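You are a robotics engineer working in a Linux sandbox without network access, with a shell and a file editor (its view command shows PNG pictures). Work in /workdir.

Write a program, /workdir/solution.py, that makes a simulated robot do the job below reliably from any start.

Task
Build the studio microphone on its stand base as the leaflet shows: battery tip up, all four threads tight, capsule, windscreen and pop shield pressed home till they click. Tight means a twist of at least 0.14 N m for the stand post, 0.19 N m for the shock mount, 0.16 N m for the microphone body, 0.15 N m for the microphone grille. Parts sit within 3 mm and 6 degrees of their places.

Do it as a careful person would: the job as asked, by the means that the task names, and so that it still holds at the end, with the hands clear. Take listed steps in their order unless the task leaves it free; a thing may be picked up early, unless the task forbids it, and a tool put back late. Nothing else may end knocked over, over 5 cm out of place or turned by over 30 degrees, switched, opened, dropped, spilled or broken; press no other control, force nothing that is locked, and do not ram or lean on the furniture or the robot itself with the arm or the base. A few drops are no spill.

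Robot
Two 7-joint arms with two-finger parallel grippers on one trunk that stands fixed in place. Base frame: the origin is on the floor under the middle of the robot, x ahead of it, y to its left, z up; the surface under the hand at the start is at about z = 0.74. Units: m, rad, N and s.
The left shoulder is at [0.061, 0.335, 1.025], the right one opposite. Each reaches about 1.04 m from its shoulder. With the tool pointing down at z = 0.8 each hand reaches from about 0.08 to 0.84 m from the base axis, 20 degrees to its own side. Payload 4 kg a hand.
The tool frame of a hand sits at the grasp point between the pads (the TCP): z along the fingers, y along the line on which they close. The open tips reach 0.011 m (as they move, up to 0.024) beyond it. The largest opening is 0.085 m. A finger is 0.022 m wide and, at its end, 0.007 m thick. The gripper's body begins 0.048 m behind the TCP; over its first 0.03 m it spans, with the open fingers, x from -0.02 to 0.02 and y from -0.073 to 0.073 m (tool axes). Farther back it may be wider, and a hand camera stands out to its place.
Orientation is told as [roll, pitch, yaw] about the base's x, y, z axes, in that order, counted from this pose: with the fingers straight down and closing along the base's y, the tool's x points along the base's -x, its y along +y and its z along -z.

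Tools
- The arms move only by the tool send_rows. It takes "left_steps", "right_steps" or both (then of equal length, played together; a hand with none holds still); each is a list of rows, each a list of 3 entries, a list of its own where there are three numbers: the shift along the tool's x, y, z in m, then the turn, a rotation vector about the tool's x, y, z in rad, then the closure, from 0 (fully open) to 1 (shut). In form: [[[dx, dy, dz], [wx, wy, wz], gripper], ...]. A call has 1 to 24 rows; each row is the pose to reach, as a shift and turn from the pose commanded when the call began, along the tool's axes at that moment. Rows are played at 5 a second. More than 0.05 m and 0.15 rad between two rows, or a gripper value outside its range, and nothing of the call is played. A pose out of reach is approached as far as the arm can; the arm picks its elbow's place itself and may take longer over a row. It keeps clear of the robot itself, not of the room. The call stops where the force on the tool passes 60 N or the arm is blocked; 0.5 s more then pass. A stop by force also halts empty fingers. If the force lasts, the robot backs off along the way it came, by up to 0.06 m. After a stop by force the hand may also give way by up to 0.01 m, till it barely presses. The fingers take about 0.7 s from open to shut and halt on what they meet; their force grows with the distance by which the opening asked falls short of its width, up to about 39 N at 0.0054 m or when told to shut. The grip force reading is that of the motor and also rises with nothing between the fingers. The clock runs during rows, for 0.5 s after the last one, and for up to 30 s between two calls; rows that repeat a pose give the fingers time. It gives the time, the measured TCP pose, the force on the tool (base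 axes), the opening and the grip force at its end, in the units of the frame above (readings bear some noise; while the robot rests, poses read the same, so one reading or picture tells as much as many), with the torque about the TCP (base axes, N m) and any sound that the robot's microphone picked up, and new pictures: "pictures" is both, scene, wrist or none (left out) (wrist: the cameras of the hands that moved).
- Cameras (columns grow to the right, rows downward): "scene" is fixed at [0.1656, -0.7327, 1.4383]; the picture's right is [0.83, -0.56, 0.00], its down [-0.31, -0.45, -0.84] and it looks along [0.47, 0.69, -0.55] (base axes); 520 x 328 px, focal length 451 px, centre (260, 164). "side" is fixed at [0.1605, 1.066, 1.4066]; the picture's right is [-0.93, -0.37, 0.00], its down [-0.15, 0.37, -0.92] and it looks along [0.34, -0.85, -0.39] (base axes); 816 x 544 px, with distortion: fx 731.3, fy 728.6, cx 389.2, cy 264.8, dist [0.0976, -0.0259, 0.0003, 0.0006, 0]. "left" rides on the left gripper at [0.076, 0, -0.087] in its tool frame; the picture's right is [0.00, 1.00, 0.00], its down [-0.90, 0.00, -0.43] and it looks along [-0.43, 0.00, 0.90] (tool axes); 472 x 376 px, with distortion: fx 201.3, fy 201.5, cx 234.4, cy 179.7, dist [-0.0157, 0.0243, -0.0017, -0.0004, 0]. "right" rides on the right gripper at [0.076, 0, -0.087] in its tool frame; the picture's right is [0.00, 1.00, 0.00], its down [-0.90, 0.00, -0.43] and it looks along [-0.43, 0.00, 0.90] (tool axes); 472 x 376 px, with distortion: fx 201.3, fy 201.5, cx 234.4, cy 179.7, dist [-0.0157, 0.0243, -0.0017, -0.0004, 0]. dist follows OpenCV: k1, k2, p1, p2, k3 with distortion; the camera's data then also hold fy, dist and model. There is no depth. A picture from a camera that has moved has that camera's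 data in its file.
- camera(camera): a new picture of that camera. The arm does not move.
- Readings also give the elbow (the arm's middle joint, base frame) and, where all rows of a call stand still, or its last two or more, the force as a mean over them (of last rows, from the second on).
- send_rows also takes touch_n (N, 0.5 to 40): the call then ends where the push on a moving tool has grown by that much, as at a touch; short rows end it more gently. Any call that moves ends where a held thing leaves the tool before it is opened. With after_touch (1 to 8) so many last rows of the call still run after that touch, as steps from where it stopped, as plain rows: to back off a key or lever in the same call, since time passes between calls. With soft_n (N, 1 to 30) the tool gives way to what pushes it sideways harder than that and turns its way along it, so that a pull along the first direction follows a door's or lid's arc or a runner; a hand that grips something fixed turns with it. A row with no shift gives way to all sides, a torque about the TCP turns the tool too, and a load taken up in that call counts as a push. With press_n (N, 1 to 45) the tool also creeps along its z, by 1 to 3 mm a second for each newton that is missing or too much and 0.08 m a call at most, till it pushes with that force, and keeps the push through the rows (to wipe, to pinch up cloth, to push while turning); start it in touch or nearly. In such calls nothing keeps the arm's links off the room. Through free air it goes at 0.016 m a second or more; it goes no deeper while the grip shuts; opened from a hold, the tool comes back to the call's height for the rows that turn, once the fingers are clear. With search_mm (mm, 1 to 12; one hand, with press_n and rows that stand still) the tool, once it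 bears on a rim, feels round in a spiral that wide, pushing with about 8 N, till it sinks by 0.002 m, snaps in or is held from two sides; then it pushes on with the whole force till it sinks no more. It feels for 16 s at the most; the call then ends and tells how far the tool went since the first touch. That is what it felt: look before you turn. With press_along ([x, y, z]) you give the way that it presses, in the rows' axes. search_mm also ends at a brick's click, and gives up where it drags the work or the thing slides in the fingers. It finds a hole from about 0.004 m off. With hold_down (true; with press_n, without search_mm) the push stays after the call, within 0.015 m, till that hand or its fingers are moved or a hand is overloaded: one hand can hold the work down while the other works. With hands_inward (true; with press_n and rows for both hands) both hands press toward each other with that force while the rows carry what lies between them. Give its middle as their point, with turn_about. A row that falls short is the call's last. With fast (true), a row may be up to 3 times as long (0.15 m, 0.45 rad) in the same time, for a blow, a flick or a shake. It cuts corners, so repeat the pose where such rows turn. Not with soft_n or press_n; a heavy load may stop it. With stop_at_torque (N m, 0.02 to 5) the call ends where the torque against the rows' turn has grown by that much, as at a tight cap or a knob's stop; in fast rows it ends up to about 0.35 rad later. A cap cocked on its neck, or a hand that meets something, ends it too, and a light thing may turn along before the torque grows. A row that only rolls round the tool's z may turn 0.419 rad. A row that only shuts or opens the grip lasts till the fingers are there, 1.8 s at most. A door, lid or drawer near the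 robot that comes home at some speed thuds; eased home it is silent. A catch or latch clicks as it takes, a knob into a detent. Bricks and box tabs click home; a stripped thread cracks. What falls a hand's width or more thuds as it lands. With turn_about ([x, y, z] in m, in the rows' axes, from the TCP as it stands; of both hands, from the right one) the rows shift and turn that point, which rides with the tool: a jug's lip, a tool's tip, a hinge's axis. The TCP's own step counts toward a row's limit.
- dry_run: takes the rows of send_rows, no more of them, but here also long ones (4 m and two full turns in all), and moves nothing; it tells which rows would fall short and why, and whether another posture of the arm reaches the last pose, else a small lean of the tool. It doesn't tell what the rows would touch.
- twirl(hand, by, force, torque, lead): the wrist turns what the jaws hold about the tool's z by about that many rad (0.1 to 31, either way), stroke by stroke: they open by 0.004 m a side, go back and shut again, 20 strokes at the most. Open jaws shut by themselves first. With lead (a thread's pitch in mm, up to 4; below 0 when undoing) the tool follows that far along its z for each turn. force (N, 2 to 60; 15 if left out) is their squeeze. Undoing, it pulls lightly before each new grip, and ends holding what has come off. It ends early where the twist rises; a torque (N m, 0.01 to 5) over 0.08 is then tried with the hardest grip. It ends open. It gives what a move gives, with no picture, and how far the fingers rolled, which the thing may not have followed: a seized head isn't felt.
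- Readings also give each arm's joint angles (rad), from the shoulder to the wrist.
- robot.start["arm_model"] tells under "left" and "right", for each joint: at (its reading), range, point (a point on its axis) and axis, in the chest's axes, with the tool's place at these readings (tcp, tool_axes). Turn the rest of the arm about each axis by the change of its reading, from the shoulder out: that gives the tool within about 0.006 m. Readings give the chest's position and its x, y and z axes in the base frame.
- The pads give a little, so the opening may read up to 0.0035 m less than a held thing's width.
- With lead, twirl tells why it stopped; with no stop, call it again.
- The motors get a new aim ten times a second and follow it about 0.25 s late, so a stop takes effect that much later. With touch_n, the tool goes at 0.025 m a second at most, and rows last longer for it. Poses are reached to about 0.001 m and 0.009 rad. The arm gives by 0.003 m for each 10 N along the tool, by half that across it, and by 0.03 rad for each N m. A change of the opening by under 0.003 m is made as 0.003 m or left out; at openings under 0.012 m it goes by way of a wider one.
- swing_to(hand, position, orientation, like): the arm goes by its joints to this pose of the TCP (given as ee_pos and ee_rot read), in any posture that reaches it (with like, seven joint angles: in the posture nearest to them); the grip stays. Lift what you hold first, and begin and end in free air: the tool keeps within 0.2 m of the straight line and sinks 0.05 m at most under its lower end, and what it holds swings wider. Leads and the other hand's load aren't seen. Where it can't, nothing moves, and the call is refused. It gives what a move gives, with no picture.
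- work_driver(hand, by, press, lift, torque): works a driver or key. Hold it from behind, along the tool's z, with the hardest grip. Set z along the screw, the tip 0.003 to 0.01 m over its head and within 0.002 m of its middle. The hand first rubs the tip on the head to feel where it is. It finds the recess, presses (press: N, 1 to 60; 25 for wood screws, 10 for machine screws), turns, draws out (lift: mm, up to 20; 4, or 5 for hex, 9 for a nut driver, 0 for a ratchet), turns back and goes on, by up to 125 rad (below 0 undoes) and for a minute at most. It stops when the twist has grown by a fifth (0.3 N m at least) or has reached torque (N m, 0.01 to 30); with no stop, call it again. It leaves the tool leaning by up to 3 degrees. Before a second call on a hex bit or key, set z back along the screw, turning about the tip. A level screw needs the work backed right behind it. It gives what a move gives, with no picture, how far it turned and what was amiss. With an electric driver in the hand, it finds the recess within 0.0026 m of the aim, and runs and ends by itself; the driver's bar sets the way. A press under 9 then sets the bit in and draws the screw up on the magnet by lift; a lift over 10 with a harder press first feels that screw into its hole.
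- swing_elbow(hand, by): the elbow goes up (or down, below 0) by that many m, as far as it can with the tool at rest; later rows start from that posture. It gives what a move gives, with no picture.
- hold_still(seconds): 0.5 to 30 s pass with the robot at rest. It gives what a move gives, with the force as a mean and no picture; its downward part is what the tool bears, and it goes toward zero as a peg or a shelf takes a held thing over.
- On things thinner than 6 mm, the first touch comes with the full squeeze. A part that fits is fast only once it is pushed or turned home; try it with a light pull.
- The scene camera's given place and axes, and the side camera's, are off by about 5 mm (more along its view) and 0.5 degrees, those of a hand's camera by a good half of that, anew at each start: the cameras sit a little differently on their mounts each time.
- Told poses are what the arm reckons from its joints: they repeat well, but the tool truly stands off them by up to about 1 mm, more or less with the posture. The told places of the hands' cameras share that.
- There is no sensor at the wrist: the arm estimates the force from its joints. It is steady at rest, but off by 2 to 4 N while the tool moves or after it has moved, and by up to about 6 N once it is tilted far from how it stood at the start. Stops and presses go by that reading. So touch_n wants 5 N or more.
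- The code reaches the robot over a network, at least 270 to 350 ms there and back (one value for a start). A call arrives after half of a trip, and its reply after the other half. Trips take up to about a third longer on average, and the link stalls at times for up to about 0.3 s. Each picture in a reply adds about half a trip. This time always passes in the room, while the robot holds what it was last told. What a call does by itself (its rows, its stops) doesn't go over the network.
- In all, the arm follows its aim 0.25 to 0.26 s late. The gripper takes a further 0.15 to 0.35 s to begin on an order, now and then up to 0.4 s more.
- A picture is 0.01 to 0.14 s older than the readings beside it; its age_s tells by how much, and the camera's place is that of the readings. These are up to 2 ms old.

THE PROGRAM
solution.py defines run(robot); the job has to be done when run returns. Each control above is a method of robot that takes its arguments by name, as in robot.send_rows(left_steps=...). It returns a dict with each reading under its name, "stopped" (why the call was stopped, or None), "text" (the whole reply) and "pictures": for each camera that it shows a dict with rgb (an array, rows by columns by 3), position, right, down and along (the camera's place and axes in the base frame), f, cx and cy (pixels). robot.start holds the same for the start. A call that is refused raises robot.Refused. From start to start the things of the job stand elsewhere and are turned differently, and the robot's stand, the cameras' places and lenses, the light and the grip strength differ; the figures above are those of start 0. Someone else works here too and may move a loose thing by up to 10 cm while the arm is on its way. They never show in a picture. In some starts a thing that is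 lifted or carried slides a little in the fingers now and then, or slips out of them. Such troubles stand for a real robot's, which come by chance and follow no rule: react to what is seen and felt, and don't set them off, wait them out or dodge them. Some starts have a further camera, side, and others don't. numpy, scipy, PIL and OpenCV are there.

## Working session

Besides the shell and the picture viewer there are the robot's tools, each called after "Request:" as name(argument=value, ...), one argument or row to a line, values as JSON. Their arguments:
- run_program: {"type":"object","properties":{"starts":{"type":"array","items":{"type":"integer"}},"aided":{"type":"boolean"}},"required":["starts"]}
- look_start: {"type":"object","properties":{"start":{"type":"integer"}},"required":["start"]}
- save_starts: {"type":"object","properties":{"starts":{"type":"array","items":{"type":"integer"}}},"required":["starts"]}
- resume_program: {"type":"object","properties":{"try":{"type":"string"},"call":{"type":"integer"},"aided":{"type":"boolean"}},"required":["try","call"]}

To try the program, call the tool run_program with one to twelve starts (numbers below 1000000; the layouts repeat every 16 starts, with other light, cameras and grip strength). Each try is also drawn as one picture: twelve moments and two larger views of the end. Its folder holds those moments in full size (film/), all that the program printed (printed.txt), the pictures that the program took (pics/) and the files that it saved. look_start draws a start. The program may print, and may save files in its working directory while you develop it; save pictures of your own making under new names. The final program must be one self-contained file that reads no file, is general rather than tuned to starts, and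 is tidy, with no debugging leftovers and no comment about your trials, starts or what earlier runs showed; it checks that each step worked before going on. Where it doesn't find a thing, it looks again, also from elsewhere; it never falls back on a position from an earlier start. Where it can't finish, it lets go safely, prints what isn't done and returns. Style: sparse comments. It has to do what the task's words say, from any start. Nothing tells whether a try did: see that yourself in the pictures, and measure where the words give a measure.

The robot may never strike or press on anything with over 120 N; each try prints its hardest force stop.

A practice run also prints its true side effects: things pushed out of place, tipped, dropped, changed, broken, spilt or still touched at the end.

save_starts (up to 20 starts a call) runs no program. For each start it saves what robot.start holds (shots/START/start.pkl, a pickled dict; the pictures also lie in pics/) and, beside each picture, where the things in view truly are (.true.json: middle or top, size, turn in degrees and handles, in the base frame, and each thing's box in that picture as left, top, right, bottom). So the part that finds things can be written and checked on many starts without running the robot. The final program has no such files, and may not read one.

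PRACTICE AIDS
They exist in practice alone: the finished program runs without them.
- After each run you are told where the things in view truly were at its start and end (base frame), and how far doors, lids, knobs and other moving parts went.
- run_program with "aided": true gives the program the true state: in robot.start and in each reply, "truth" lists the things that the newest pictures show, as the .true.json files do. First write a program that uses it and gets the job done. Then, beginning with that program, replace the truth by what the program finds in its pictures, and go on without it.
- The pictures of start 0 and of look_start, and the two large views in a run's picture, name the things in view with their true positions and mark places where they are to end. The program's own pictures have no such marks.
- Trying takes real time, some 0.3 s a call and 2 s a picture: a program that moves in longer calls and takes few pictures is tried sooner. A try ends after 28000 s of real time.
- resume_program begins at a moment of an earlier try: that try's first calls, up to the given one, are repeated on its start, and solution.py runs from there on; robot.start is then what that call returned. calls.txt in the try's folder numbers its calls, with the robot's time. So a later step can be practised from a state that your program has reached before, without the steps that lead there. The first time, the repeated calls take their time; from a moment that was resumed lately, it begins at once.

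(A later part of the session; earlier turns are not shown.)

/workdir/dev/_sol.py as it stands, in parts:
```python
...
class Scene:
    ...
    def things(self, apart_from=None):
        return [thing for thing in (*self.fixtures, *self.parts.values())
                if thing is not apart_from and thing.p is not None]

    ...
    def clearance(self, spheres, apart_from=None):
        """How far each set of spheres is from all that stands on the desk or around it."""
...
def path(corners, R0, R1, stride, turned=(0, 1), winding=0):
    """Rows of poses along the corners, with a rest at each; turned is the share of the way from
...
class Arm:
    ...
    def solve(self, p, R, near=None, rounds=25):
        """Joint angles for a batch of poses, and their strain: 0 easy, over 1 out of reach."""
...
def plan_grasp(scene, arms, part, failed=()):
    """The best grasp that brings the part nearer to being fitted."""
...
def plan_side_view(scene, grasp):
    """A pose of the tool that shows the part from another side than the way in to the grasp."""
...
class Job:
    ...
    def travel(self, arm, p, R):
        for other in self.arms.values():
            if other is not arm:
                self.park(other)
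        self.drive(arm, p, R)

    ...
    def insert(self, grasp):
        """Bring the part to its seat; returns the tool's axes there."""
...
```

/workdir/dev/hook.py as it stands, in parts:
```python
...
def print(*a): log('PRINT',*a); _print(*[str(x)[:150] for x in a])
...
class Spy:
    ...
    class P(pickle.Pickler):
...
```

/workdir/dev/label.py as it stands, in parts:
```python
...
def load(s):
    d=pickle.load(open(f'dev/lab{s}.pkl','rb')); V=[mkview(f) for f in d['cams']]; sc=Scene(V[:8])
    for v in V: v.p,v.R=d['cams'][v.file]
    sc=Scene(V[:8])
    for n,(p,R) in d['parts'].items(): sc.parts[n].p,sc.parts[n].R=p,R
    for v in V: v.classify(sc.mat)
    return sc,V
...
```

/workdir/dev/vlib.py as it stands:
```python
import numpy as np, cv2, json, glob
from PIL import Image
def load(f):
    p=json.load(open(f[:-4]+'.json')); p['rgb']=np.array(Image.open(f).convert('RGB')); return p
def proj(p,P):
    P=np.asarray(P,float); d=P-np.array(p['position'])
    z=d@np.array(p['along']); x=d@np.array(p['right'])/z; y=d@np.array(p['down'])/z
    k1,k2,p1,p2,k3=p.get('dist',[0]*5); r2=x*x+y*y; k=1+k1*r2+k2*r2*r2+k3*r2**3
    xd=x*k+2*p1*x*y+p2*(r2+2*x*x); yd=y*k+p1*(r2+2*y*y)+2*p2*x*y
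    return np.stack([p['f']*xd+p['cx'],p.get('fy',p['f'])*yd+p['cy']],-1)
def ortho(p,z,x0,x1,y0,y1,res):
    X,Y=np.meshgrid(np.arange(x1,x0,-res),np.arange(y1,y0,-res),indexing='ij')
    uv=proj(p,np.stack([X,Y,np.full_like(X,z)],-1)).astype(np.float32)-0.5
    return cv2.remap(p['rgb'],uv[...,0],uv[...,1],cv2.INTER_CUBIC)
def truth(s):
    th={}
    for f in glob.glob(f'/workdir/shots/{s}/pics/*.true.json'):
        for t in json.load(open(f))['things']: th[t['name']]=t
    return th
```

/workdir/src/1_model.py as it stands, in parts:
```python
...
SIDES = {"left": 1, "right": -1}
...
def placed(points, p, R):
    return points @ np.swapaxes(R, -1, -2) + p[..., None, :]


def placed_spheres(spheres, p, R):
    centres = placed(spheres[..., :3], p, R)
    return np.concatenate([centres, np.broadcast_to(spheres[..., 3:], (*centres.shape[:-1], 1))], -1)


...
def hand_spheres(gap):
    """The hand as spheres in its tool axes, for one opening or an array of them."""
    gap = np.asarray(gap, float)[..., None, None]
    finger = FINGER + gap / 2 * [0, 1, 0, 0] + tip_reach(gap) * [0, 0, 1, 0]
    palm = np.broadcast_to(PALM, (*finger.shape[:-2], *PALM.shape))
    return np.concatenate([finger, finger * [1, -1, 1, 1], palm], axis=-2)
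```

Request:
run_program(
  starts=[2,3,4,5,6,7,8,9],
  aided=true,
)

```text
start 2: the program ran to its end; ended at 2087 s after 703 calls; force stops 0; side effects: none; picture: runs/023_start2/film.png
truly, at the start (base frame, m): stand base middle [0.635, -0.015, 0.77], turned -90.0 degrees; microphone battery middle [0.761, -0.122, 0.777], turned -109.0 degrees; stand post middle [0.736, 0.133, 0.763], turned -93.0 degrees; shock mount middle [0.571, 0.149, 0.769], turned -117.0 degrees; microphone body middle [0.756, 0.207, 0.774], turned -149.0 degrees; microphone capsule middle [0.74, -0.258, 0.765], turned -145.0 degrees; microphone grille middle [0.677, -0.126, 0.774], turned -56.0 degrees; foam windscreen middle [0.556, -0.292, 0.776], turned -7.0 degrees; pop shield middle [0.673, 0.213, 0.861], turned -90.0 degrees; blue plug middle [0.604, 0.397, 0.747], turned -90.0 degrees; blue plug middle [0.604, 0.437, 0.747], turned -90.0 degrees; yellow plug middle [0.589, 0.481, 0.747], turned -90.0 degrees; yellow plug middle [0.589, 0.521, 0.747], turned -90.0 degrees; blue patch lead middle [0.724, 0.417, 0.743]
truly, at the end (base frame, m): stand base middle [0.432, -0.03, 0.758], turned 27.0 degrees; microphone battery middle [0.432, -0.03, 0.892], turned -114.0 degrees; stand post middle [0.432, -0.03, 0.792], turned -114.0 degrees; shock mount middle [0.432, -0.03, 0.825], turned -131.0 degrees; microphone body middle [0.432, -0.03, 0.864], turned 172.0 degrees; microphone capsule middle [0.432, -0.03, 0.92], turned 127.0 degrees; microphone grille middle [0.432, -0.03, 0.923], turned 131.0 degrees; foam windscreen middle [0.432, -0.03, 0.934], turned 16.0 degrees; pop shield middle [0.475, -0.204, 0.745], turned -2.0 degrees; mailer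 left wall top middle [0.463, -0.61, 0.741], turned to 0.0 degrees (shut 90.0, open 0.0); mailer left inner wall middle [0.463, -0.576, 0.741], turned to 0.0 degrees (shut 90.0, open 0.0); mailer left outer wall middle [0.463, -0.645, 0.741], turned to 0.0 degrees (shut 90.0, open 0.0); tuner box middle [0.483, -0.478, 0.749], turned -3.0 degrees; mailer left front ear middle [0.366, -0.65, 0.741], turned to -0.0 degrees (shut 90.0, open 0.0); mailer left back ear middle [0.56, -0.65, 0.741], turned to 0.0 degrees (shut 90.0, open 0.0); plectrum tin middle [0.378, -0.48, 0.748], turned -84.0 degrees
truly, parts that move: mailer left wall top turns from 90 (shut) to 0 (open) degrees: 0 at the start, 0 to 0 on the way, 0 at the end; mailer left inner wall turns from 90 (shut) to 0 (open) degrees: 0 at the start, 0 to 0 on the way, 0 at the end; mailer left outer wall turns from 90 (shut) to 0 (open) degrees: 0 at the start, 0 to 0 on the way, 0 at the end; mailer left front ear turns from 90 (shut) to 0 (open) degrees: -0 at the start, -0 to -0 on the way, -0 at the end; mailer left back ear turns from 90 (shut) to 0 (open) degrees: 0 at the start, 0 to 0 on the way, 0 at the end; mailer left lid wing turns from 90 (shut) to 0 (open) degrees: 0 at the start, 0 to 0 on the way, 0 at the end
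the base slipped out of the fingers
the post slipped out of the fingers
the shock mount slipped out of the fingers
the pop shield slipped out of the fingers
the pop shield did not stay on
the pop shield is out of the hands' reach
the pop shield is out of the hands' reach
Not fitted: pop shield

start 3: the program ran to its end; ended at 2223 s after 906 calls; force stops 0; side effects: none; picture: runs/023_start3/film.png
truly, at the start (base frame, m): stand base middle [0.524, -0.137, 0.77], turned 110.0 degrees; microphone battery middle [0.652, -0.279, 0.777], turned -73.0 degrees; stand post middle [0.664, -0.06, 0.763], turned -143.0 degrees; shock mount middle [0.469, 0.096, 0.769], turned 177.0 degrees; microphone body middle [0.668, 0.032, 0.774], turned 67.0 degrees; microphone capsule middle [0.534, -0.382, 0.765], turned -171.0 degrees; microphone grille middle [0.332, -0.364, 0.762], turned -21.0 degrees; foam windscreen middle [0.621, -0.371, 0.779], turned -112.0 degrees; pop shield middle [0.593, 0.082, 0.861], turned -91.0 degrees; blue plug middle [0.504, 0.297, 0.747], turned -90.0 degrees; blue plug middle [0.504, 0.337, 0.747], turned -90.0 degrees
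truly, at the end (base frame, m): stand base middle [0.345, -0.034, 0.758], turned 25.0 degrees; microphone battery middle [0.345, -0.034, 0.892], turned -80.0 degrees; stand post middle [0.345, -0.034, 0.792], turned 102.0 degrees; shock mount middle [0.345, -0.034, 0.825], turned -172.0 degrees; microphone body middle [0.345, -0.034, 0.864], turned -131.0 degrees; microphone capsule middle [0.345, -0.034, 0.92], turned 111.0 degrees; microphone grille middle [0.345, -0.034, 0.923], turned -17.0 degrees; foam windscreen middle [0.345, -0.034, 0.934], turned -111.0 degrees; pop shield middle [0.368, -0.082, 0.865], turned 27.0 degrees; patch bay middle [0.536, 0.595, 0.766], turned -90.0 degrees; album middle [0.498, -0.605, 0.748], turned -95.0 degrees; tuner box middle [0.383, -0.578, 0.749], turned -3.0 degrees; mailer left inner wall middle [0.363, -0.676, 0.741], turned to 0.0 degrees (shut 90.0, open 0.0); mailer left wall top middle [0.363, -0.71, 0.741], turned to 0.0 degrees (shut 90.0, open 0.0); mailer left back ear middle [0.46, -0.75, 0.741], turned to 0.0 degrees (shut 90.0, open 0.0); plectrum tin middle [0.278, -0.58, 0.748], turned -84.0 degrees
truly, parts that move: mailer left inner wall turns from 90 (shut) to 0 (open) degrees: 0 at the start, 0 to 0 on the way, 0 at the end; mailer left wall top turns from 90 (shut) to 0 (open) degrees: 0 at the start, 0 to 0 on the way, 0 at the end; mailer left back ear turns from 90 (shut) to 0 (open) degrees: 0 at the start, 0 to 0 on the way, 0 at the end; mailer left outer wall turns from 90 (shut) to 0 (open) degrees: 0 at the start, 0 to 0 on the way, 0 at the end; mailer left lid wing turns from 90 (shut) to 0 (open) degrees: 0 at the start, 0 to 0 on the way, 0 at the end
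the pop shield did not go in
the pop shield did not go in

start 4: the program ran to its end; ended at 343 s after 122 calls; force stops 0; side effects: none; picture: runs/023_start4/film.png
truly, at the start (base frame, m): stand base middle [0.507, 0.076, 0.768], turned 67.0 degrees; microphone battery middle [0.665, 0.13, 0.777], turned -170.0 degrees; stand post middle [0.692, 0.286, 0.763], turned -63.0 degrees; shock mount middle [0.535, 0.274, 0.769], turned 18.0 degrees; microphone body middle [0.662, 0.058, 0.774], turned -100.0 degrees; microphone capsule middle [0.543, -0.181, 0.765], turned -61.0 degrees; microphone grille middle [0.689, -0.14, 0.774], turned 110.0 degrees; foam windscreen middle [0.664, -0.025, 0.779], turned -136.0 degrees; pop shield middle [0.642, 0.299, 0.861], turned -93.0 degrees
truly, at the end (base frame, m): stand base middle [0.371, -0.034, 0.758], turned 39.0 degrees; microphone battery middle [0.665, 0.13, 0.777], turned -170.0 degrees; stand post middle [0.692, 0.286, 0.763], turned -63.0 degrees; shock mount middle [0.535, 0.274, 0.769], turned 18.0 degrees; microphone body middle [0.662, 0.058, 0.774], turned -100.0 degrees; microphone capsule middle [0.543, -0.181, 0.765], turned -61.0 degrees; microphone grille middle [0.689, -0.14, 0.774], turned 110.0 degrees; foam windscreen middle [0.664, -0.025, 0.779], turned -136.0 degrees; pop shield middle [0.641, 0.299, 0.861], turned -93.0 degrees; yellow plug middle [0.539, 0.581, 0.747], turned -90.0 degrees; yellow plug middle [0.539, 0.621, 0.747], turned -90.0 degrees; mailer left back ear middle [0.51, -0.55, 0.741], turned to 0.0 degrees (shut 90.0, open 0.0); mailer left outer wall middle [0.413, -0.545, 0.741], turned to 0.0 degrees (shut 90.0, open 0.0); mailer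 middle [0.413, -0.685, 0.741], turned -90.0 degrees; blue plug middle [0.554, 0.537, 0.747], turned -90.0 degrees; mailer back wall middle [0.511, -0.685, 0.741], turned to -0.0 degrees (shut 90.0, open 0.0)
truly, parts that move: mailer left outer wall turns from 90 (shut) to 0 (open) degrees: 0 at the start, 0 to 0 on the way, 0 at the end; mailer left back ear turns from 90 (shut) to 0 (open) degrees: 0 at the start, 0 to 0 on the way, 0 at the end; mailer back wall turns from 90 (shut) to 0 (open) degrees: -0 at the start, -0 to -0 on the way, -0 at the end; mailer left wall top turns from 90 (shut) to 0 (open) degrees: 0 at the start, 0 to 0 on the way, 0 at the end; mailer left inner wall turns from 90 (shut) to 0 (open) degrees: 0 at the start, 0 to 0 on the way, 0 at the end; mailer left front ear turns from 90 (shut) to 0 (open) degrees: -0 at the start, -0 to -0 on the way, -0 at the end; mailer left lid wing turns from 90 (shut) to 0 (open) degrees: 0 at the start, 0 to 0 on the way, 0 at the end
the left arm finds no way
the left arm finds no way
the left arm finds no way
the left arm finds no way
Not fitted: post, shock mount, body, battery, capsule, grille, windscreen, pop shield

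start 5: the program ran to its end; ended at 1836 s after 666 calls; force stops 0; side effects: none; picture: runs/023_start5/film.png
truly, at the start (base frame, m): stand base middle [0.534, 0.026, 0.77], turned -90.0 degrees; microphone battery middle [0.482, -0.175, 0.777], turned 98.0 degrees; stand post middle [0.45, 0.295, 0.763], turned -114.0 degrees; shock mount middle [0.51, 0.289, 0.769], turned -91.0 degrees; microphone body middle [0.642, 0.21, 0.774], turned 36.0 degrees; microphone capsule middle [0.406, -0.135, 0.753], turned -148.0 degrees; microphone grille middle [0.466, -0.309, 0.768], turned -93.0 degrees; foam windscreen middle [0.603, -0.111, 0.779], turned 18.0 degrees; pop shield middle [0.571, 0.254, 0.861], turned -90.0 degrees
truly, at the end (base frame, m): stand base middle [0.326, 0.007, 0.758], turned 28.0 degrees; microphone battery middle [0.327, 0.007, 0.892], turned 99.0 degrees; stand post middle [0.326, 0.007, 0.792], turned -76.0 degrees; shock mount middle [0.326, 0.007, 0.825], turned -97.0 degrees; microphone body middle [0.326, 0.007, 0.864], turned -113.0 degrees; microphone capsule middle [0.326, 0.007, 0.92], turned -81.0 degrees; microphone grille middle [0.326, 0.007, 0.923], turned 165.0 degrees; foam windscreen middle [0.326, 0.007, 0.934], turned 17.0 degrees; pop shield middle [0.351, -0.04, 0.865], turned 26.0 degrees; yellow plug middle [0.489, 0.581, 0.747], turned -90.0 degrees; yellow plug middle [0.489, 0.621, 0.747], turned -90.0 degrees; blue plug middle [0.504, 0.537, 0.747], turned -90.0 degrees; mailer left back ear middle [0.46, -0.55, 0.741], turned to 0.0 degrees (shut 90.0, open 0.0); mailer back wall middle [0.461, -0.685, 0.741], turned to -0.0 degrees (shut 90.0, open 0.0); blue plug middle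 [0.504, 0.497, 0.747], turned -90.0 degrees; mailer left lid wing middle [0.559, -0.564, 0.741], turned to 0.0 degrees (shut 90.0, open 0.0)
truly, parts that move: mailer left back ear turns from 90 (shut) to 0 (open) degrees: 0 at the start, 0 to 0 on the way, 0 at the end; mailer back wall turns from 90 (shut) to 0 (open) degrees: -0 at the start, -0 to -0 on the way, -0 at the end; mailer left lid wing turns from 90 (shut) to 0 (open) degrees: 0 at the start, 0 to 0 on the way, 0 at the end; mailer left outer wall turns from 90 (shut) to 0 (open) degrees: 0 at the start, 0 to 0 on the way, 0 at the end; mailer lid turns from 90 (shut) to 0 (open) degrees: -0 at the start, -0 to -0 on the way, -0 at the end; mailer left wall top turns from 90 (shut) to 0 (open) degrees: 0 at the start, 0 to 0 on the way, 0 at the end; mailer left inner wall turns from 90 (shut) to 0 (open) degrees: 0 at the start, 0 to 0 on the way, 0 at the end; mailer left front ear turns from 90 (shut) to 0 (open) degrees: -0 at the start, -0 to -0 on the way, -0 at the end
the shock mount slipped out of the fingers

start 6: the program ran to its end; ended at 791 s after 241 calls; force stops 0; side effects: none; picture: runs/023_start6/film.png
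truly, at the start (base frame, m): stand base middle [0.517, -0.128, 0.77], turned -164.0 degrees; microphone battery middle [0.52, -0.268, 0.777], turned 16.0 degrees; stand post middle [0.476, 0.155, 0.763], turned -126.0 degrees; shock mount middle [0.63, 0.119, 0.769], turned 65.0 degrees; microphone body middle [0.453, 0.088, 0.774], turned -132.0 degrees; microphone capsule middle [0.469, -0.278, 0.765], turned -142.0 degrees; microphone grille middle [0.65, -0.065, 0.774], turned 165.0 degrees; foam windscreen middle [0.646, -0.316, 0.779], turned 28.0 degrees; pop shield middle [0.561, 0.13, 0.861], turned -87.0 degrees
truly, at the end (base frame, m): stand base middle [0.324, -0.049, 0.758], turned 42.0 degrees; microphone battery middle [0.52, -0.268, 0.777], turned 16.0 degrees; stand post middle [0.324, -0.049, 0.792], turned -46.0 degrees; shock mount middle [0.324, -0.049, 0.825], turned 94.0 degrees; microphone body middle [0.453, 0.088, 0.774], turned -131.0 degrees; microphone capsule middle [0.469, -0.278, 0.765], turned -142.0 degrees; microphone grille middle [0.65, -0.065, 0.774], turned 165.0 degrees; foam windscreen middle [0.646, -0.316, 0.779], turned 28.0 degrees; pop shield middle [0.559, 0.13, 0.861], turned -87.0 degrees; patch bay middle [0.536, 0.695, 0.766], turned -90.0 degrees; yellow plug middle [0.489, 0.521, 0.747], turned -90.0 degrees; mailer left back ear middle [0.46, -0.65, 0.741], turned to 0.0 degrees (shut 90.0, open 0.0); album middle [0.498, -0.505, 0.748], turned -95.0 degrees; mailer left wall top middle [0.363, -0.61, 0.741], turned to 0.0 degrees (shut 90.0, open 0.0); yellow plug middle [0.489, 0.481, 0.747], turned -90.0 degrees; mailer left inner wall middle [0.363, -0.576, 0.741], turned to 0.0 degrees (shut 90.0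, open 0.0)
truly, parts that move: mailer left back ear turns from 90 (shut) to 0 (open) degrees: 0 at the start, 0 to 0 on the way, 0 at the end; mailer left wall top turns from 90 (shut) to 0 (open) degrees: 0 at the start, 0 to 0 on the way, 0 at the end; mailer left inner wall turns from 90 (shut) to 0 (open) degrees: 0 at the start, 0 to 0 on the way, 0 at the end; mailer left outer wall turns from 90 (shut) to 0 (open) degrees: 0 at the start, 0 to 0 on the way, 0 at the end; mailer left lid wing turns from 90 (shut) to 0 (open) degrees: 0 at the start, 0 to 0 on the way, 0 at the end; mailer back wall turns from 90 (shut) to 0 (open) degrees: -0 at the start, -0 to -0 on the way, -0 at the end; mailer left front ear turns from 90 (shut) to 0 (open) degrees: -0 at the start, -0 to -0 on the way, -0 at the end
the body is out of the hands' reach
the body is out of the hands' reach
the body is out of the hands' reach
the body is out of the hands' reach
Not fitted: body, battery, capsule, grille, windscreen, pop shield

start 7: the program ran to its end; ended at 1765 s after 557 calls; force stops 0; side effects: none; picture: runs/023_start7/film.png
truly, at the start (base frame, m): stand base middle [0.579, -0.103, 0.768], turned -4.0 degrees; microphone battery middle [0.753, 0.016, 0.777], turned 77.0 degrees; stand post middle [0.629, -0.262, 0.763], turned 99.0 degrees; shock mount middle [0.584, 0.136, 0.769], turned 48.0 degrees; microphone body middle [0.768, -0.178, 0.774], turned -150.0 degrees; microphone capsule middle [0.793, -0.053, 0.765], turned 1.0 degrees; microphone grille middle [0.494, -0.459, 0.762], turned 63.0 degrees; foam windscreen middle [0.751, -0.321, 0.779], turned -134.0 degrees; pop shield middle [0.695, 0.119, 0.861], turned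 -90.0 degrees; tuner box middle [0.483, -0.578, 0.749], turned -3.0 degrees; plectrum tin middle [0.378, -0.58, 0.748], turned -84.0 degrees
truly, at the end (base frame, m): stand base middle [0.427, -0.106, 0.758], turned 29.0 degrees; microphone battery middle [0.426, -0.106, 0.892], turned 73.0 degrees; stand post middle [0.427, -0.106, 0.792], turned 163.0 degrees; shock mount middle [0.427, -0.106, 0.825], turned 28.0 degrees; microphone body middle [0.427, -0.106, 0.864], turned 129.0 degrees; microphone capsule middle [0.427, -0.106, 0.92], turned 167.0 degrees; microphone grille middle [0.427, -0.106, 0.923], turned -169.0 degrees; foam windscreen middle [0.427, -0.106, 0.934], turned -135.0 degrees; pop shield middle [0.452, -0.152, 0.865], turned 30.0 degrees; tuner box middle [0.483, -0.578, 0.749], turned -3.0 degrees; plectrum tin middle [0.378, -0.58, 0.748], turned -84.0 degrees; mailer left inner wall middle [0.463, -0.676, 0.741], turned to 0.0 degrees (shut 90.0, open 0.0); mailer left wall top middle [0.463, -0.71, 0.741], turned to 0.0 degrees (shut 90.0, open 0.0); patch bay middle [0.636, 0.595, 0.766], turned -90.0 degrees; album middle [0.598, -0.605, 0.748], turned -95.0 degrees; mailer left outer wall middle [0.463, -0.745, 0.741], turned to 0.0 degrees (shut 90.0, open 0.0)
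truly, parts that move: mailer left inner wall turns from 90 (shut) to 0 (open) degrees: 0 at the start, 0 to 0 on the way, 0 at the end; mailer left wall top turns from 90 (shut) to 0 (open) degrees: 0 at the start, 0 to 0 on the way, 0 at the end; mailer left outer wall turns from 90 (shut) to 0 (open) degrees: 0 at the start, 0 to 0 on the way, 0 at the end; mailer left front ear turns from 90 (shut) to 0 (open) degrees: -0 at the start, -0 to -0 on the way, -0 at the end; mailer left back ear turns from 90 (shut) to 0 (open) degrees: 0 at the start, 0 to 0 on the way, 0 at the end
the pop shield did not stay on
the pop shield is out of the hands' reach
the pop shield is out of the hands' reach
the pop shield is out of the hands' reach
Not fitted: pop shield

start 8: the program ran to its end; ended at 1549 s after 479 calls; force stops 0; side effects: none; picture: runs/023_start8/film.png
truly, at the start (base frame, m): stand base middle [0.506, -0.111, 0.768], turned -11.0 degrees; microphone battery middle [0.503, -0.351, 0.765], turned 132.0 degrees; stand post middle [0.556, 0.05, 0.763], turned -60.0 degrees; shock mount middle [0.509, 0.134, 0.769], turned -43.0 degrees; microphone body middle [0.704, -0.123, 0.774], turned -161.0 degrees; microphone capsule middle [0.59, -0.355, 0.765], turned -118.0 degrees; microphone grille middle [0.616, -0.232, 0.774], turned 170.0 degrees; foam windscreen middle [0.696, -0.33, 0.779], turned 7.0 degrees; pop shield middle [0.616, 0.111, 0.861], turned -87.0 degrees; tuner box middle [0.433, -0.528, 0.749], turned -3.0 degrees
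truly, at the end (base frame, m): stand base middle [0.376, -0.05, 0.758], turned 22.0 degrees; microphone battery middle [0.376, -0.05, 0.892], turned 124.0 degrees; stand post middle [0.376, -0.05, 0.792], turned 147.0 degrees; shock mount middle [0.376, -0.05, 0.825], turned -62.0 degrees; microphone body middle [0.376, -0.05, 0.864], turned -148.0 degrees; microphone capsule middle [0.376, -0.05, 0.92], turned -102.0 degrees; microphone grille middle [0.376, -0.05, 0.923], turned 113.0 degrees; foam windscreen middle [0.376, -0.05, 0.934], turned 5.0 degrees; pop shield middle [0.396, -0.099, 0.865], turned 22.0 degrees; patch bay middle [0.586, 0.645, 0.766], turned -90.0 degrees; tuner box middle [0.433, -0.528, 0.749], turned -3.0 degrees; mailer left inner wall middle [0.413, -0.626, 0.741], turned to 0.0 degrees (shut 90.0, open 0.0); album middle [0.548, -0.555, 0.748], turned -95.0 degrees; mailer left wall top middle [0.413, -0.66, 0.741], turned to 0.0 degrees (shut 90.0, open 0.0); mailer left outer wall middle [0.413, -0.695, 0.741], turned to 0.0 degrees (shut 90.0, open 0.0); mailer left back ear middle [0.51, -0.7, 0.741], turned to 0.0 degrees (shut 90.0, open 0.0)
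truly, parts that move: mailer left inner wall turns from 90 (shut) to 0 (open) degrees: 0 at the start, 0 to 0 on the way, 0 at the end; mailer left wall top turns from 90 (shut) to 0 (open) degrees: 0 at the start, 0 to 0 on the way, 0 at the end; mailer left outer wall turns from 90 (shut) to 0 (open) degrees: 0 at the start, 0 to 0 on the way, 0 at the end; mailer left back ear turns from 90 (shut) to 0 (open) degrees: 0 at the start, 0 to 0 on the way, 0 at the end; mailer left lid wing turns from 90 (shut) to 0 (open) degrees: 0 at the start, 0 to 0 on the way, 0 at the end; mailer back wall turns from 90 (shut) to 0 (open) degrees: -0 at the start, -0 to -0 on the way, -0 at the end

start 9: the program ran to its end; ended at 1971 s after 669 calls; force stops 0; side effects: none; picture: runs/023_start9/film.png
truly, at the start (base frame, m): stand base middle [0.615, -0.172, 0.77], turned 102.0 degrees; microphone battery middle [0.43, -0.393, 0.747], turned 90.0 degrees; stand post middle [0.444, -0.146, 0.758], turned 147.0 degrees; shock mount middle [0.466, 0.059, 0.769], turned -168.0 degrees; microphone body middle [0.651, 0.013, 0.774], turned -19.0 degrees; microphone capsule middle [0.665, -0.32, 0.765], turned -158.0 degrees; microphone grille middle [0.479, -0.337, 0.774], turned -113.0 degrees; foam windscreen middle [0.599, -0.404, 0.779], turned -146.0 degrees; pop shield middle [0.584, 0.085, 0.861], turned -90.0 degrees; blue plug middle [0.504, 0.297, 0.747], turned -90.0 degrees; blue plug middle [0.504, 0.337, 0.747], turned -90.0 degrees; blue patch lead middle [0.624, 0.317, 0.743]; yellow plug middle [0.489, 0.381, 0.747], turned -90.0 degrees
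truly, at the end (base frame, m): stand base middle [0.342, -0.04, 0.758], turned 27.0 degrees; microphone battery middle [0.343, -0.039, 0.892], turned 120.0 degrees; stand post middle [0.342, -0.04, 0.792], turned 102.0 degrees; shock mount middle [0.342, -0.04, 0.825], turned -153.0 degrees; microphone body middle [0.342, -0.04, 0.864], turned -61.0 degrees; microphone capsule middle [0.342, -0.04, 0.92], turned -86.0 degrees; microphone grille middle [0.342, -0.04, 0.923], turned 100.0 degrees; foam windscreen middle [0.342, -0.04, 0.934], turned -148.0 degrees; pop shield middle [0.366, -0.087, 0.865], turned 26.0 degrees; patch bay middle [0.536, 0.595, 0.766], turned -90.0 degrees; album middle [0.498, -0.605, 0.748], turned -95.0 degrees; tuner box middle [0.383, -0.578, 0.749], turned -3.0 degrees; mailer left inner wall middle [0.363, -0.676, 0.741], turned to 0.0 degrees (shut 90.0, open 0.0); mailer left wall top middle [0.363, -0.71, 0.741], turned to 0.0 degrees (shut 90.0, open 0.0); mailer left back ear middle [0.46, -0.75, 0.741], turned to 0.0 degrees (shut 90.0, open 0.0); plectrum tin middle [0.278, -0.58, 0.748], turned -84.0 degrees
truly, parts that move: mailer left inner wall turns from 90 (shut) to 0 (open) degrees: 0 at the start, 0 to 0 on the way, 0 at the end; mailer left wall top turns from 90 (shut) to 0 (open) degrees: 0 at the start, 0 to 0 on the way, 0 at the end; mailer left back ear turns from 90 (shut) to 0 (open) degrees: 0 at the start, 0 to 0 on the way, 0 at the end; mailer left lid wing turns from 90 (shut) to 0 (open) degrees: 0 at the start, 0 to 0 on the way, 0 at the end; mailer left outer wall turns from 90 (shut) to 0 (open) degrees: 0 at the start, 0 to 0 on the way, 0 at the end; mailer left front ear turns from 90 (shut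) to 0 (open) degrees: -0 at the start, -0 to -0 on the way, -0 at the end
the body slipped out of the fingers
```

```bash
cd /workdir; for s in 2 3 4 5 6 7 8 9; do tail -1 runs/023_start$s/log.txt; done | tr '\n' ';'; echo; for s in 2 5 9; do echo "--- $s"; grep -B2 -A3 "PRINT.*slipped" runs/023_start$s/log.txt | cut -c1-135; done
```

```text
703 2087 end real 1062 cpu 132;906 2222 end real 1140 cpu 74;122  343 end real 172 cpu 30;666 1836 end real 994 cpu 85;241  791 end real 417 cpu 44;557 1765 end real 925 cpu 96;479 1548 end real 831 cpu 75;669 1970 end real 1043 cpu 123;
--- 2
 25   66 review 2 base at (636.6 -15.5 770.0) tilt 0 err (1.6 -0.5 0.0) dtilt 0 dyaw -2.5 q 3.4 
 26   69 pick base r S a0 lean 0 m12 cost 1.6
 35   96 PRINT the base slipped out of the fingers
 38  101 survey for: ['base']
 60  157 review 1 base at (423.7 -36.7 758.0) tilt 0 err (-4.3 -3.7 0.0) dtilt 0 dyaw 2.4 q 3.5 
 62  161 review 2 base at (424.3 -36.2 758.0) tilt 0 err (-3.7 -3.2 0.0) dtilt 0 dyaw 1.2 q 3.5 
--
156  390 pick post r F a0 lean 0 m12 cost 0.0
167  413     send_rows ['stopped in row 6 (right hand): the held thing left the tool; the commanded pose is now the measured one']
167  413 PRINT the post slipped out of the fingers
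170  418 == step post
170  418 survey for: ['post']
197  482 tower at (431.6 -29.1 758.0) tilt 0 err (-0.4 -0.1 0.0) dtilt 0 dyaw 0.2
--
262  734 pick shock mount r S a0 lean 0 m12 cost 1.9
269  747     send_rows ['stopped in row 5 (right hand): the held thing left the tool; the commanded pose is now the measured one']
269  747 PRINT the shock mount slipped out of the fingers
272  753 survey for: ['shock mount']
295  809 review 1 shock mount at (569.7 144.7 769.1) tilt 0 err (-1.3 -2.3 0.1) dtilt 0 q 2.9 
297  814 review 2 shock mount at (570.7 146.0 768.1) tilt 0 err (-0.3 -1.0 -0.9) dtilt 0 q 2.9 
--
668 2003     touch at +35.8 F [-1.6  1.2 -0.1]
670 2006     send_rows ['stopped in row 2 (left hand): the held thing left the tool; the commanded pose is now the measured one']
670 2006 PRINT the pop shield slipped out of the fingers
678 2028     press 23.799999999999997 (456.8 -78.9 931.1) [-2.1  1.  -0.6]
681 2036     press 34 (456.6 -79.3 930.5) [-0.7  0.4  0.6]
685 2044 felt (-7.1)
--- 5
161  484 pick shock mount r F a0 lean 0 m12 cost 0.0
171  506     send_rows ['stopped in row 5 (right hand): the held thing left the tool; the commanded pose is now the measured one']
171  506 PRINT the shock mount slipped out of the fingers
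174  511 survey for: ['shock mount']
197  567 review 1 shock mount at (529.2 25.8 769.0) tilt 0 err (0.2 -0.2 0.0) dtilt 0 q 2.8 
199  571 review 2 shock mount at (528.7 26.3 769.0) tilt 0 err (-0.3 0.3 0.0) dtilt 0 q 2.9 
--- 9
241  774 pick body r S a62 lean 40 m12 cost 3.5
249  790     send_rows ['stopped in row 5 (right hand): the held thing left the tool; the commanded pose is now the measured one']
249  790 PRINT the body slipped out of the fingers
252  795 survey for: ['body']
273  847 review 1 body at (671.6 66.5 774.0) tilt 90 err (0.6 -0.5 0.0) dtilt 0 q 3.1 
275  851 review 2 body at (671.6 67.5 774.0) tilt 90 err (0.6 0.5 0.0) dtilt -0 q 3.1 
```

```bash
cd /workdir; for s in 2 3 5 7 8 9; do echo "--- $s"; sed -n '/== step pop/,$p' runs/023_start$s/log.txt | cut -c10-150 | awk '/touch at/{printf "%s ",$3; t=1; next} /review 1|== step|survey|out of the hands/{next} {if(t)print ""; t=0; print}' | head -22; done; grep -h "^.\{9\}felt" runs/023_start[23589]/log.txt | awk '{printf "%s ",$4}'
```

```text
--- 2
tower at (431.6 -31.2 758.0) tilt 0 err (-0.4 -1.2 0.0) dtilt 0 dyaw 0.9
review 2 pop shield at (671.5 211.2 860.8) tilt 3 err (0.5 -1.8 -0.2) dtilt -1 q 2.7 
pick pop shield l F a0 lean 3 m12 cost 0.3
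hold q 1.9 (-0.5 2.7 0.6) [-0.5 -0.  -0. ] | model  (-1.2 -1.8 13.9) dtilt -1 | base q 2.4 (1.4 0.4 0.0)
+35.7 +35.5 +35.8 
    send_rows ['stopped in row 2 (left hand): the held thing left the tool; the commanded pose is now the measured one']
PRINT the pop shield slipped out of the fingers
    press 23.799999999999997 (456.8 -78.9 931.1) [-2.1  1.  -0.6]
    press 34 (456.6 -79.3 930.5) [-0.7  0.4  0.6]
felt (-7.1)
PRINT the pop shield did not stay on
PRINT Not fitted: pop shield
end real 1062 cpu 132
--- 3
tower at (346.3 -34.1 758.0) tilt 0 err (1.3 -0.1 0.0) dtilt 0 dyaw -0.4
review 2 pop shield at (592.1 82.8 860.8) tilt 3 err (1.1 0.8 -0.2) dtilt -1 q 2.9 
pick pop shield l F a0 lean 3 m12 cost 0.3
hold q 2.4 (-2.6 -1.1 -0.1) [ 0.3 -0.6 -0. ] | model  (-2.6 -0.3 -0.1) dtilt -0 | base q 2.3 (0.4 -0.8 0.0)
+21.9 +21.8 +21.9 +21.9 +22.0 +22.0 +22.0 +22.0 +21.9 +21.9 +21.9 +21.9 +21.8 +21.9 +22.0 +25.4 +25.1 +25.0 +25.1 +25.1 +25.2 +25.2 +25.2 +25.0 +25.2 +25.2 +25.0 +25.3 +24.9 +25.2 
PRINT the pop shield did not go in
+23.9 +24.3 +24.0 +24.1 +7.3 
set pop shield (599.0 83.8 752.0)
tower at (346.3 -34.8 758.0) tilt 0 err (1.3 -0.8 0.0) dtilt 0 dyaw -0.4
review 2 pop shield at (605.2 82.2 860.8) tilt 3 err (2.2 1.2 -0.2) dtilt -1 q 3.1 
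pick pop shield l F a0 lean 3 m12 cost 0.7
hold q 2.3 (-1.2 -0.7 0.7) [ 0.2 -0.3  0. ] | model  (-0.8 -1.0 -0.8) dtilt 0 | base q 2.3 (0.0 0.0 0.0)
+21.1 +21.1 +21.2 +21.3 +21.3 +21.2 +21.5 +21.4 +21.3 +21.3 +21.2 +21.2 +21.5 +21.4 +21.2 +21.3 +21.3 +21.2 +21.2 +21.3 +21.2 +21.3 +21.2 +21.2 +21.1 +21.3 +21.3 +21.1 +21.3 
PRINT the pop shield did not go in
+20.2 +3.2 
set pop shield (598.4 83.2 752.0)
tower at (346.3 -34.8 758.0) tilt 0 err (1.3 -0.8 0.0) dtilt 0 dyaw 1.4
review 2 pop shield at (598.4 82.2 861.0) tilt 0 err (1.4 0.2 0.0) dtilt 0 q 2.9 
pick pop shield l F a0 lean 0 m12 cost 0.3
hold q 2.2 (-1.5 0.2 1.9) [-0.1 -0.3 -0. ] | model  (-1.3 -0.5 3.0) dtilt 0 | base q 2.3 (0.2 0.0 0.0)
+24.9 +24.8 +24.9 +24.9 +24.6 +24.8 +24.6 +24.9 +24.7 +8.2 
    send_rows ['heard: snap']
--- 5
tower at (326.2 7.2 758.0) tilt 0 err (0.2 0.2 0.0) dtilt 0 dyaw -1.7
review 2 pop shield at (567.8 253.7 860.8) tilt 3 err (-0.2 -0.3 -0.2) dtilt -1 q 2.8 
pick pop shield l F a0 lean 3 m12 cost 0.3
hold q 2.0 (-1.3 -1.3 0.7) [ 0.3 -0.3 -0. ] | model  (-0.5 0.3 2.0) dtilt 0 | base q 2.4 (0.4 0.0 0.0)
+24.8 +24.7 +25.1 +8.2 
    send_rows ['heard: snap']
    press 27.200000000000003 (351.4 -41.0 985.6) [-3.4  3.7 27.8]
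+6.8 
felt (-0.2)
end real 994 cpu 85
--- 7
tower at (441.9 -129.4 758.0) tilt 0 err (0.9 0.6 0.0) dtilt 0 dyaw 0.7
review 2 pop shield at (693.9 119.5 860.9) tilt 2 err (1.9 0.5 -0.1) dtilt -2 q 1.8 
pick pop shield r F a45 lean 47 m12 cost 2.4
    gap 17.9 F [-1.3 -0.5  2.4]
hold q 0.5 (0.5 0.4 -0.1) [ 0.1  0.  -0. ] | model  (-1.7 0.3 -0.2) dtilt -1 | base q 1.7 (-2.2 2.8 0.0)
+5.6 
    send_rows ['heard: snap']
    press 27.200000000000003 (477.9 -188.7 819.0) [  1.5 -15.6  24.1]
-92.3 
felt (-99.3)
PRINT the pop shield did not stay on
PRINT Not fitted: pop shield
end real 925 cpu 96
--- 8
tower at (375.5 -50.8 758.0) tilt 0 err (-0.5 -0.8 0.0) dtilt 0 dyaw 0.0
review 2 pop shield at (613.6 109.9 860.8) tilt 3 err (-0.4 -0.1 -0.2) dtilt -1 q 2.8 
pick pop shield l F a0 lean 3 m12 cost 0.3
hold q 2.3 (-1.4 0.4 0.2) [ 0.  -0.2  0. ] | model  (-1.3 -1.7 -0.5) dtilt 0 | base q 2.5 (0.9 0.0 0.0)
+5.0 
    send_rows ['heard: snap']
    press 27.200000000000003 (396.0 -102.0 981.7) [-2.9  2.1 26.4]
+6.9 
felt (-0.1)
end real 831 cpu 75
--- 9
tower at (342.3 -38.9 758.0) tilt 0 err (0.3 1.1 0.0) dtilt 0 dyaw -0.7
review 2 pop shield at (580.9 86.7 860.8) tilt 3 err (-1.1 1.7 -0.2) dtilt -1 q 2.8 
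pick pop shield l F a0 lean 3 m12 cost 0.3
hold q 2.6 (-2.0 -0.2 1.8) [-0.1 -0.3  0. ] | model  (-2.2 -0.3 -2.5) dtilt 1 | base q 2.3 (0.2 0.0 0.0)
+20.0 +20.1 +20.3 +20.0 +20.2 +20.0 +20.2 +20.3 +20.2 +3.8 
    send_rows ['heard: snap']
    press 27.200000000000003 (364.7 -87.8 981.6) [-0.2  2.2 25.5]
+6.1 
felt (-0.9)
end real 1043 cpu 123
(-0.3) (-2.1) (-0.7) (-0.5) (-0.8) (-0.5) (0.3) (-7.1) (-0.1) (-1.9) (-0.8) (-0.2) (-0.5) (-0.4) (0.1) (-0.3) (-0.1) (-1.8) (-0.4) (-0.2) (-0.3) (-0.3) (0.1) (-0.2) (-0.2) (-2.4) (-0.8) (-0.4) (-0.8) (-0.7) (-0.0) (-0.1) (-0.2) (-2.2) (-0.7) (-0.3) (-0.4) (-0.4) (0.1) (-0.9) 
```

```bash
cd /workdir; export OMP_NUM_THREADS=1 OPENBLAS_NUM_THREADS=1
cat >> dev/sl.py <<'E'
def state(run,n=-1):
    d=glob.glob(f'/workdir/runs/{run}')[0]; f=sorted(glob.glob(d+'/state*.pkl'))[n] if n<0 else d+'/state%03d.pkl'%n
    def rv(o,memo):
        if isinstance(o,dict) and '__cls' in o:
            if id(o) not in memo:
                memo[id(o)]=x=object.__new__(getattr(S,o['__cls']))
                for k,v in o.items():
                    if k!='__cls': setattr(x,k,rv(v,memo))
            return memo[id(o)]
        if isinstance(o,dict): return {k:rv(v,memo) for k,v in o.items()}
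        if isinstance(o,list): return [rv(v,memo) for v in o]
        return o
    raw=pickle.load(open(f,'rb')); st=rv(raw,{}); arms={}
    for h in SIDES: arms[h]=a=object.__new__(Arm); vars(a).update(st['arms'][h])
    return st['scene'],arms
def topview(sc,out='/tmp/m.png',hands=()):
    im=np.full((700,1000,3),230,np.uint8); P=lambda p:np.int32(np.c_[500-p[...,1].ravel()*1000,900-p[...,0].ravel()*1000])
    cv2.polylines(im,[P(placed(np.array([[0,-.275,0],[0,.275,0],[.4,.275,0],[.4,-.275,0.]]),sc.mat.p,sc.mat.R))],True,(0,120,120))
    cv2.polylines(im,[P(placed(np.array([[.25,-.215,0],[.25,.215,0]]),sc.mat.p,sc.mat.R))],True,(0,0,0))
    for t in sc.things():
        c=placed(t.corners,t.p,t.R)
        for i in range(len(t.pieces)): cv2.polylines(im,[cv2.convexHull(P(c[t.cuts[i]:t.cuts[i+1]]))],True,(200,0,0))
    for sp in hands:
        for s,c in zip(sp,P(sp[:,:3])): cv2.circle(im,tuple(c),int(s[3]*1000)+1,(0,0,255))
    Image.fromarray(im).save(out)
E
tail -12 runs/023_start4/log.txt | cut -c1-130 | head -7; cat > /tmp/a.py <<'E'
import sys; sys.path.insert(0,'/workdir/dev')
from sl import *
np.set_printoptions(precision=3,suppress=True,linewidth=200)
sc,arms=state('023_start4'); g=plan_grasp(sc,arms,sc.parts['post']); a=g.arm
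print(a.hand,g.use,g.total,g.p,g.R[:,2],g.R[:,0],g.opening); p,R=plan_side_view(sc,g); print(p-g.before)
for pp in (p,g.before,g.p): print([round(float(x),3) for x in (sc.clearance(placed_spheres(hand_spheres(.085),pp,R)),sc.clearance(placed_spheres(hand_spheres(g.opening),pp,R)))],a.solve(pp[None],R[None]))
print(a.p,a.q)
sc,arms=state('023_start6'); b=sc.parts['body']; print(b.p,b.axis,sc.base.p,sc.mat.p)
orig=S.plan_place; n=[0,0]
def pp(*a):
    r=orig(*a); n[r is not None]+=1; return r
S.plan_place=pp
try: plan_grasp(sc,arms,b)
except Trouble as e: print(e,n)
topview(sc)
E
python3 /tmp/a.py
```

```text
 94  243 review 1 post at (690.8 285.8 763.0) tilt 90 err (-1.2 -0.2 0.0) dtilt 0 q 2.4 
 94  243 PRINT the left arm finds no way
 94  243 == step post
102  270 tower at (371.2 -33.7 758.0) tilt 0 err (0.2 0.3 0.0) dtilt 0 dyaw 1.0
107  287 review 1 post at (689.8 285.8 763.0) tilt 90 err (-2.2 -0.2 0.0) dtilt 0 q 2.4 
107  287 PRINT the left arm finds no way
107  287 == step post
left 2 5.799762314394461 [0.696 0.282 0.786] [-0.125  0.226 -0.966] [0.875 0.485 0.   ] 0.046
[-0.096 -0.053  0.01 ]
[0.021, 0.021] (array([[ 0.316,  0.894,  0.022,  1.086,  0.167,  1.356, -0.858]]), array([0.]))
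[0.018, 0.027] (array([[ 0.199,  1.155,  0.032,  0.547,  0.172,  1.607, -0.697]]), array([0.195]))
[0.018, 0.012] (array([[ 0.18 ,  1.173,  0.03 ,  0.729,  0.179,  1.407, -0.716]]), array([0.]))
[0.607 0.216 0.864] [ 0.445  0.89   0.302  1.121 -0.035  1.325 -0.686]
[ 0.782 -0.067  0.756] [0.273 0.109 0.956] [ 0.325 -0.05   0.74 ] [ 0.452 -0.102  0.752]
the body is out of the hands' reach [0, 0]
```

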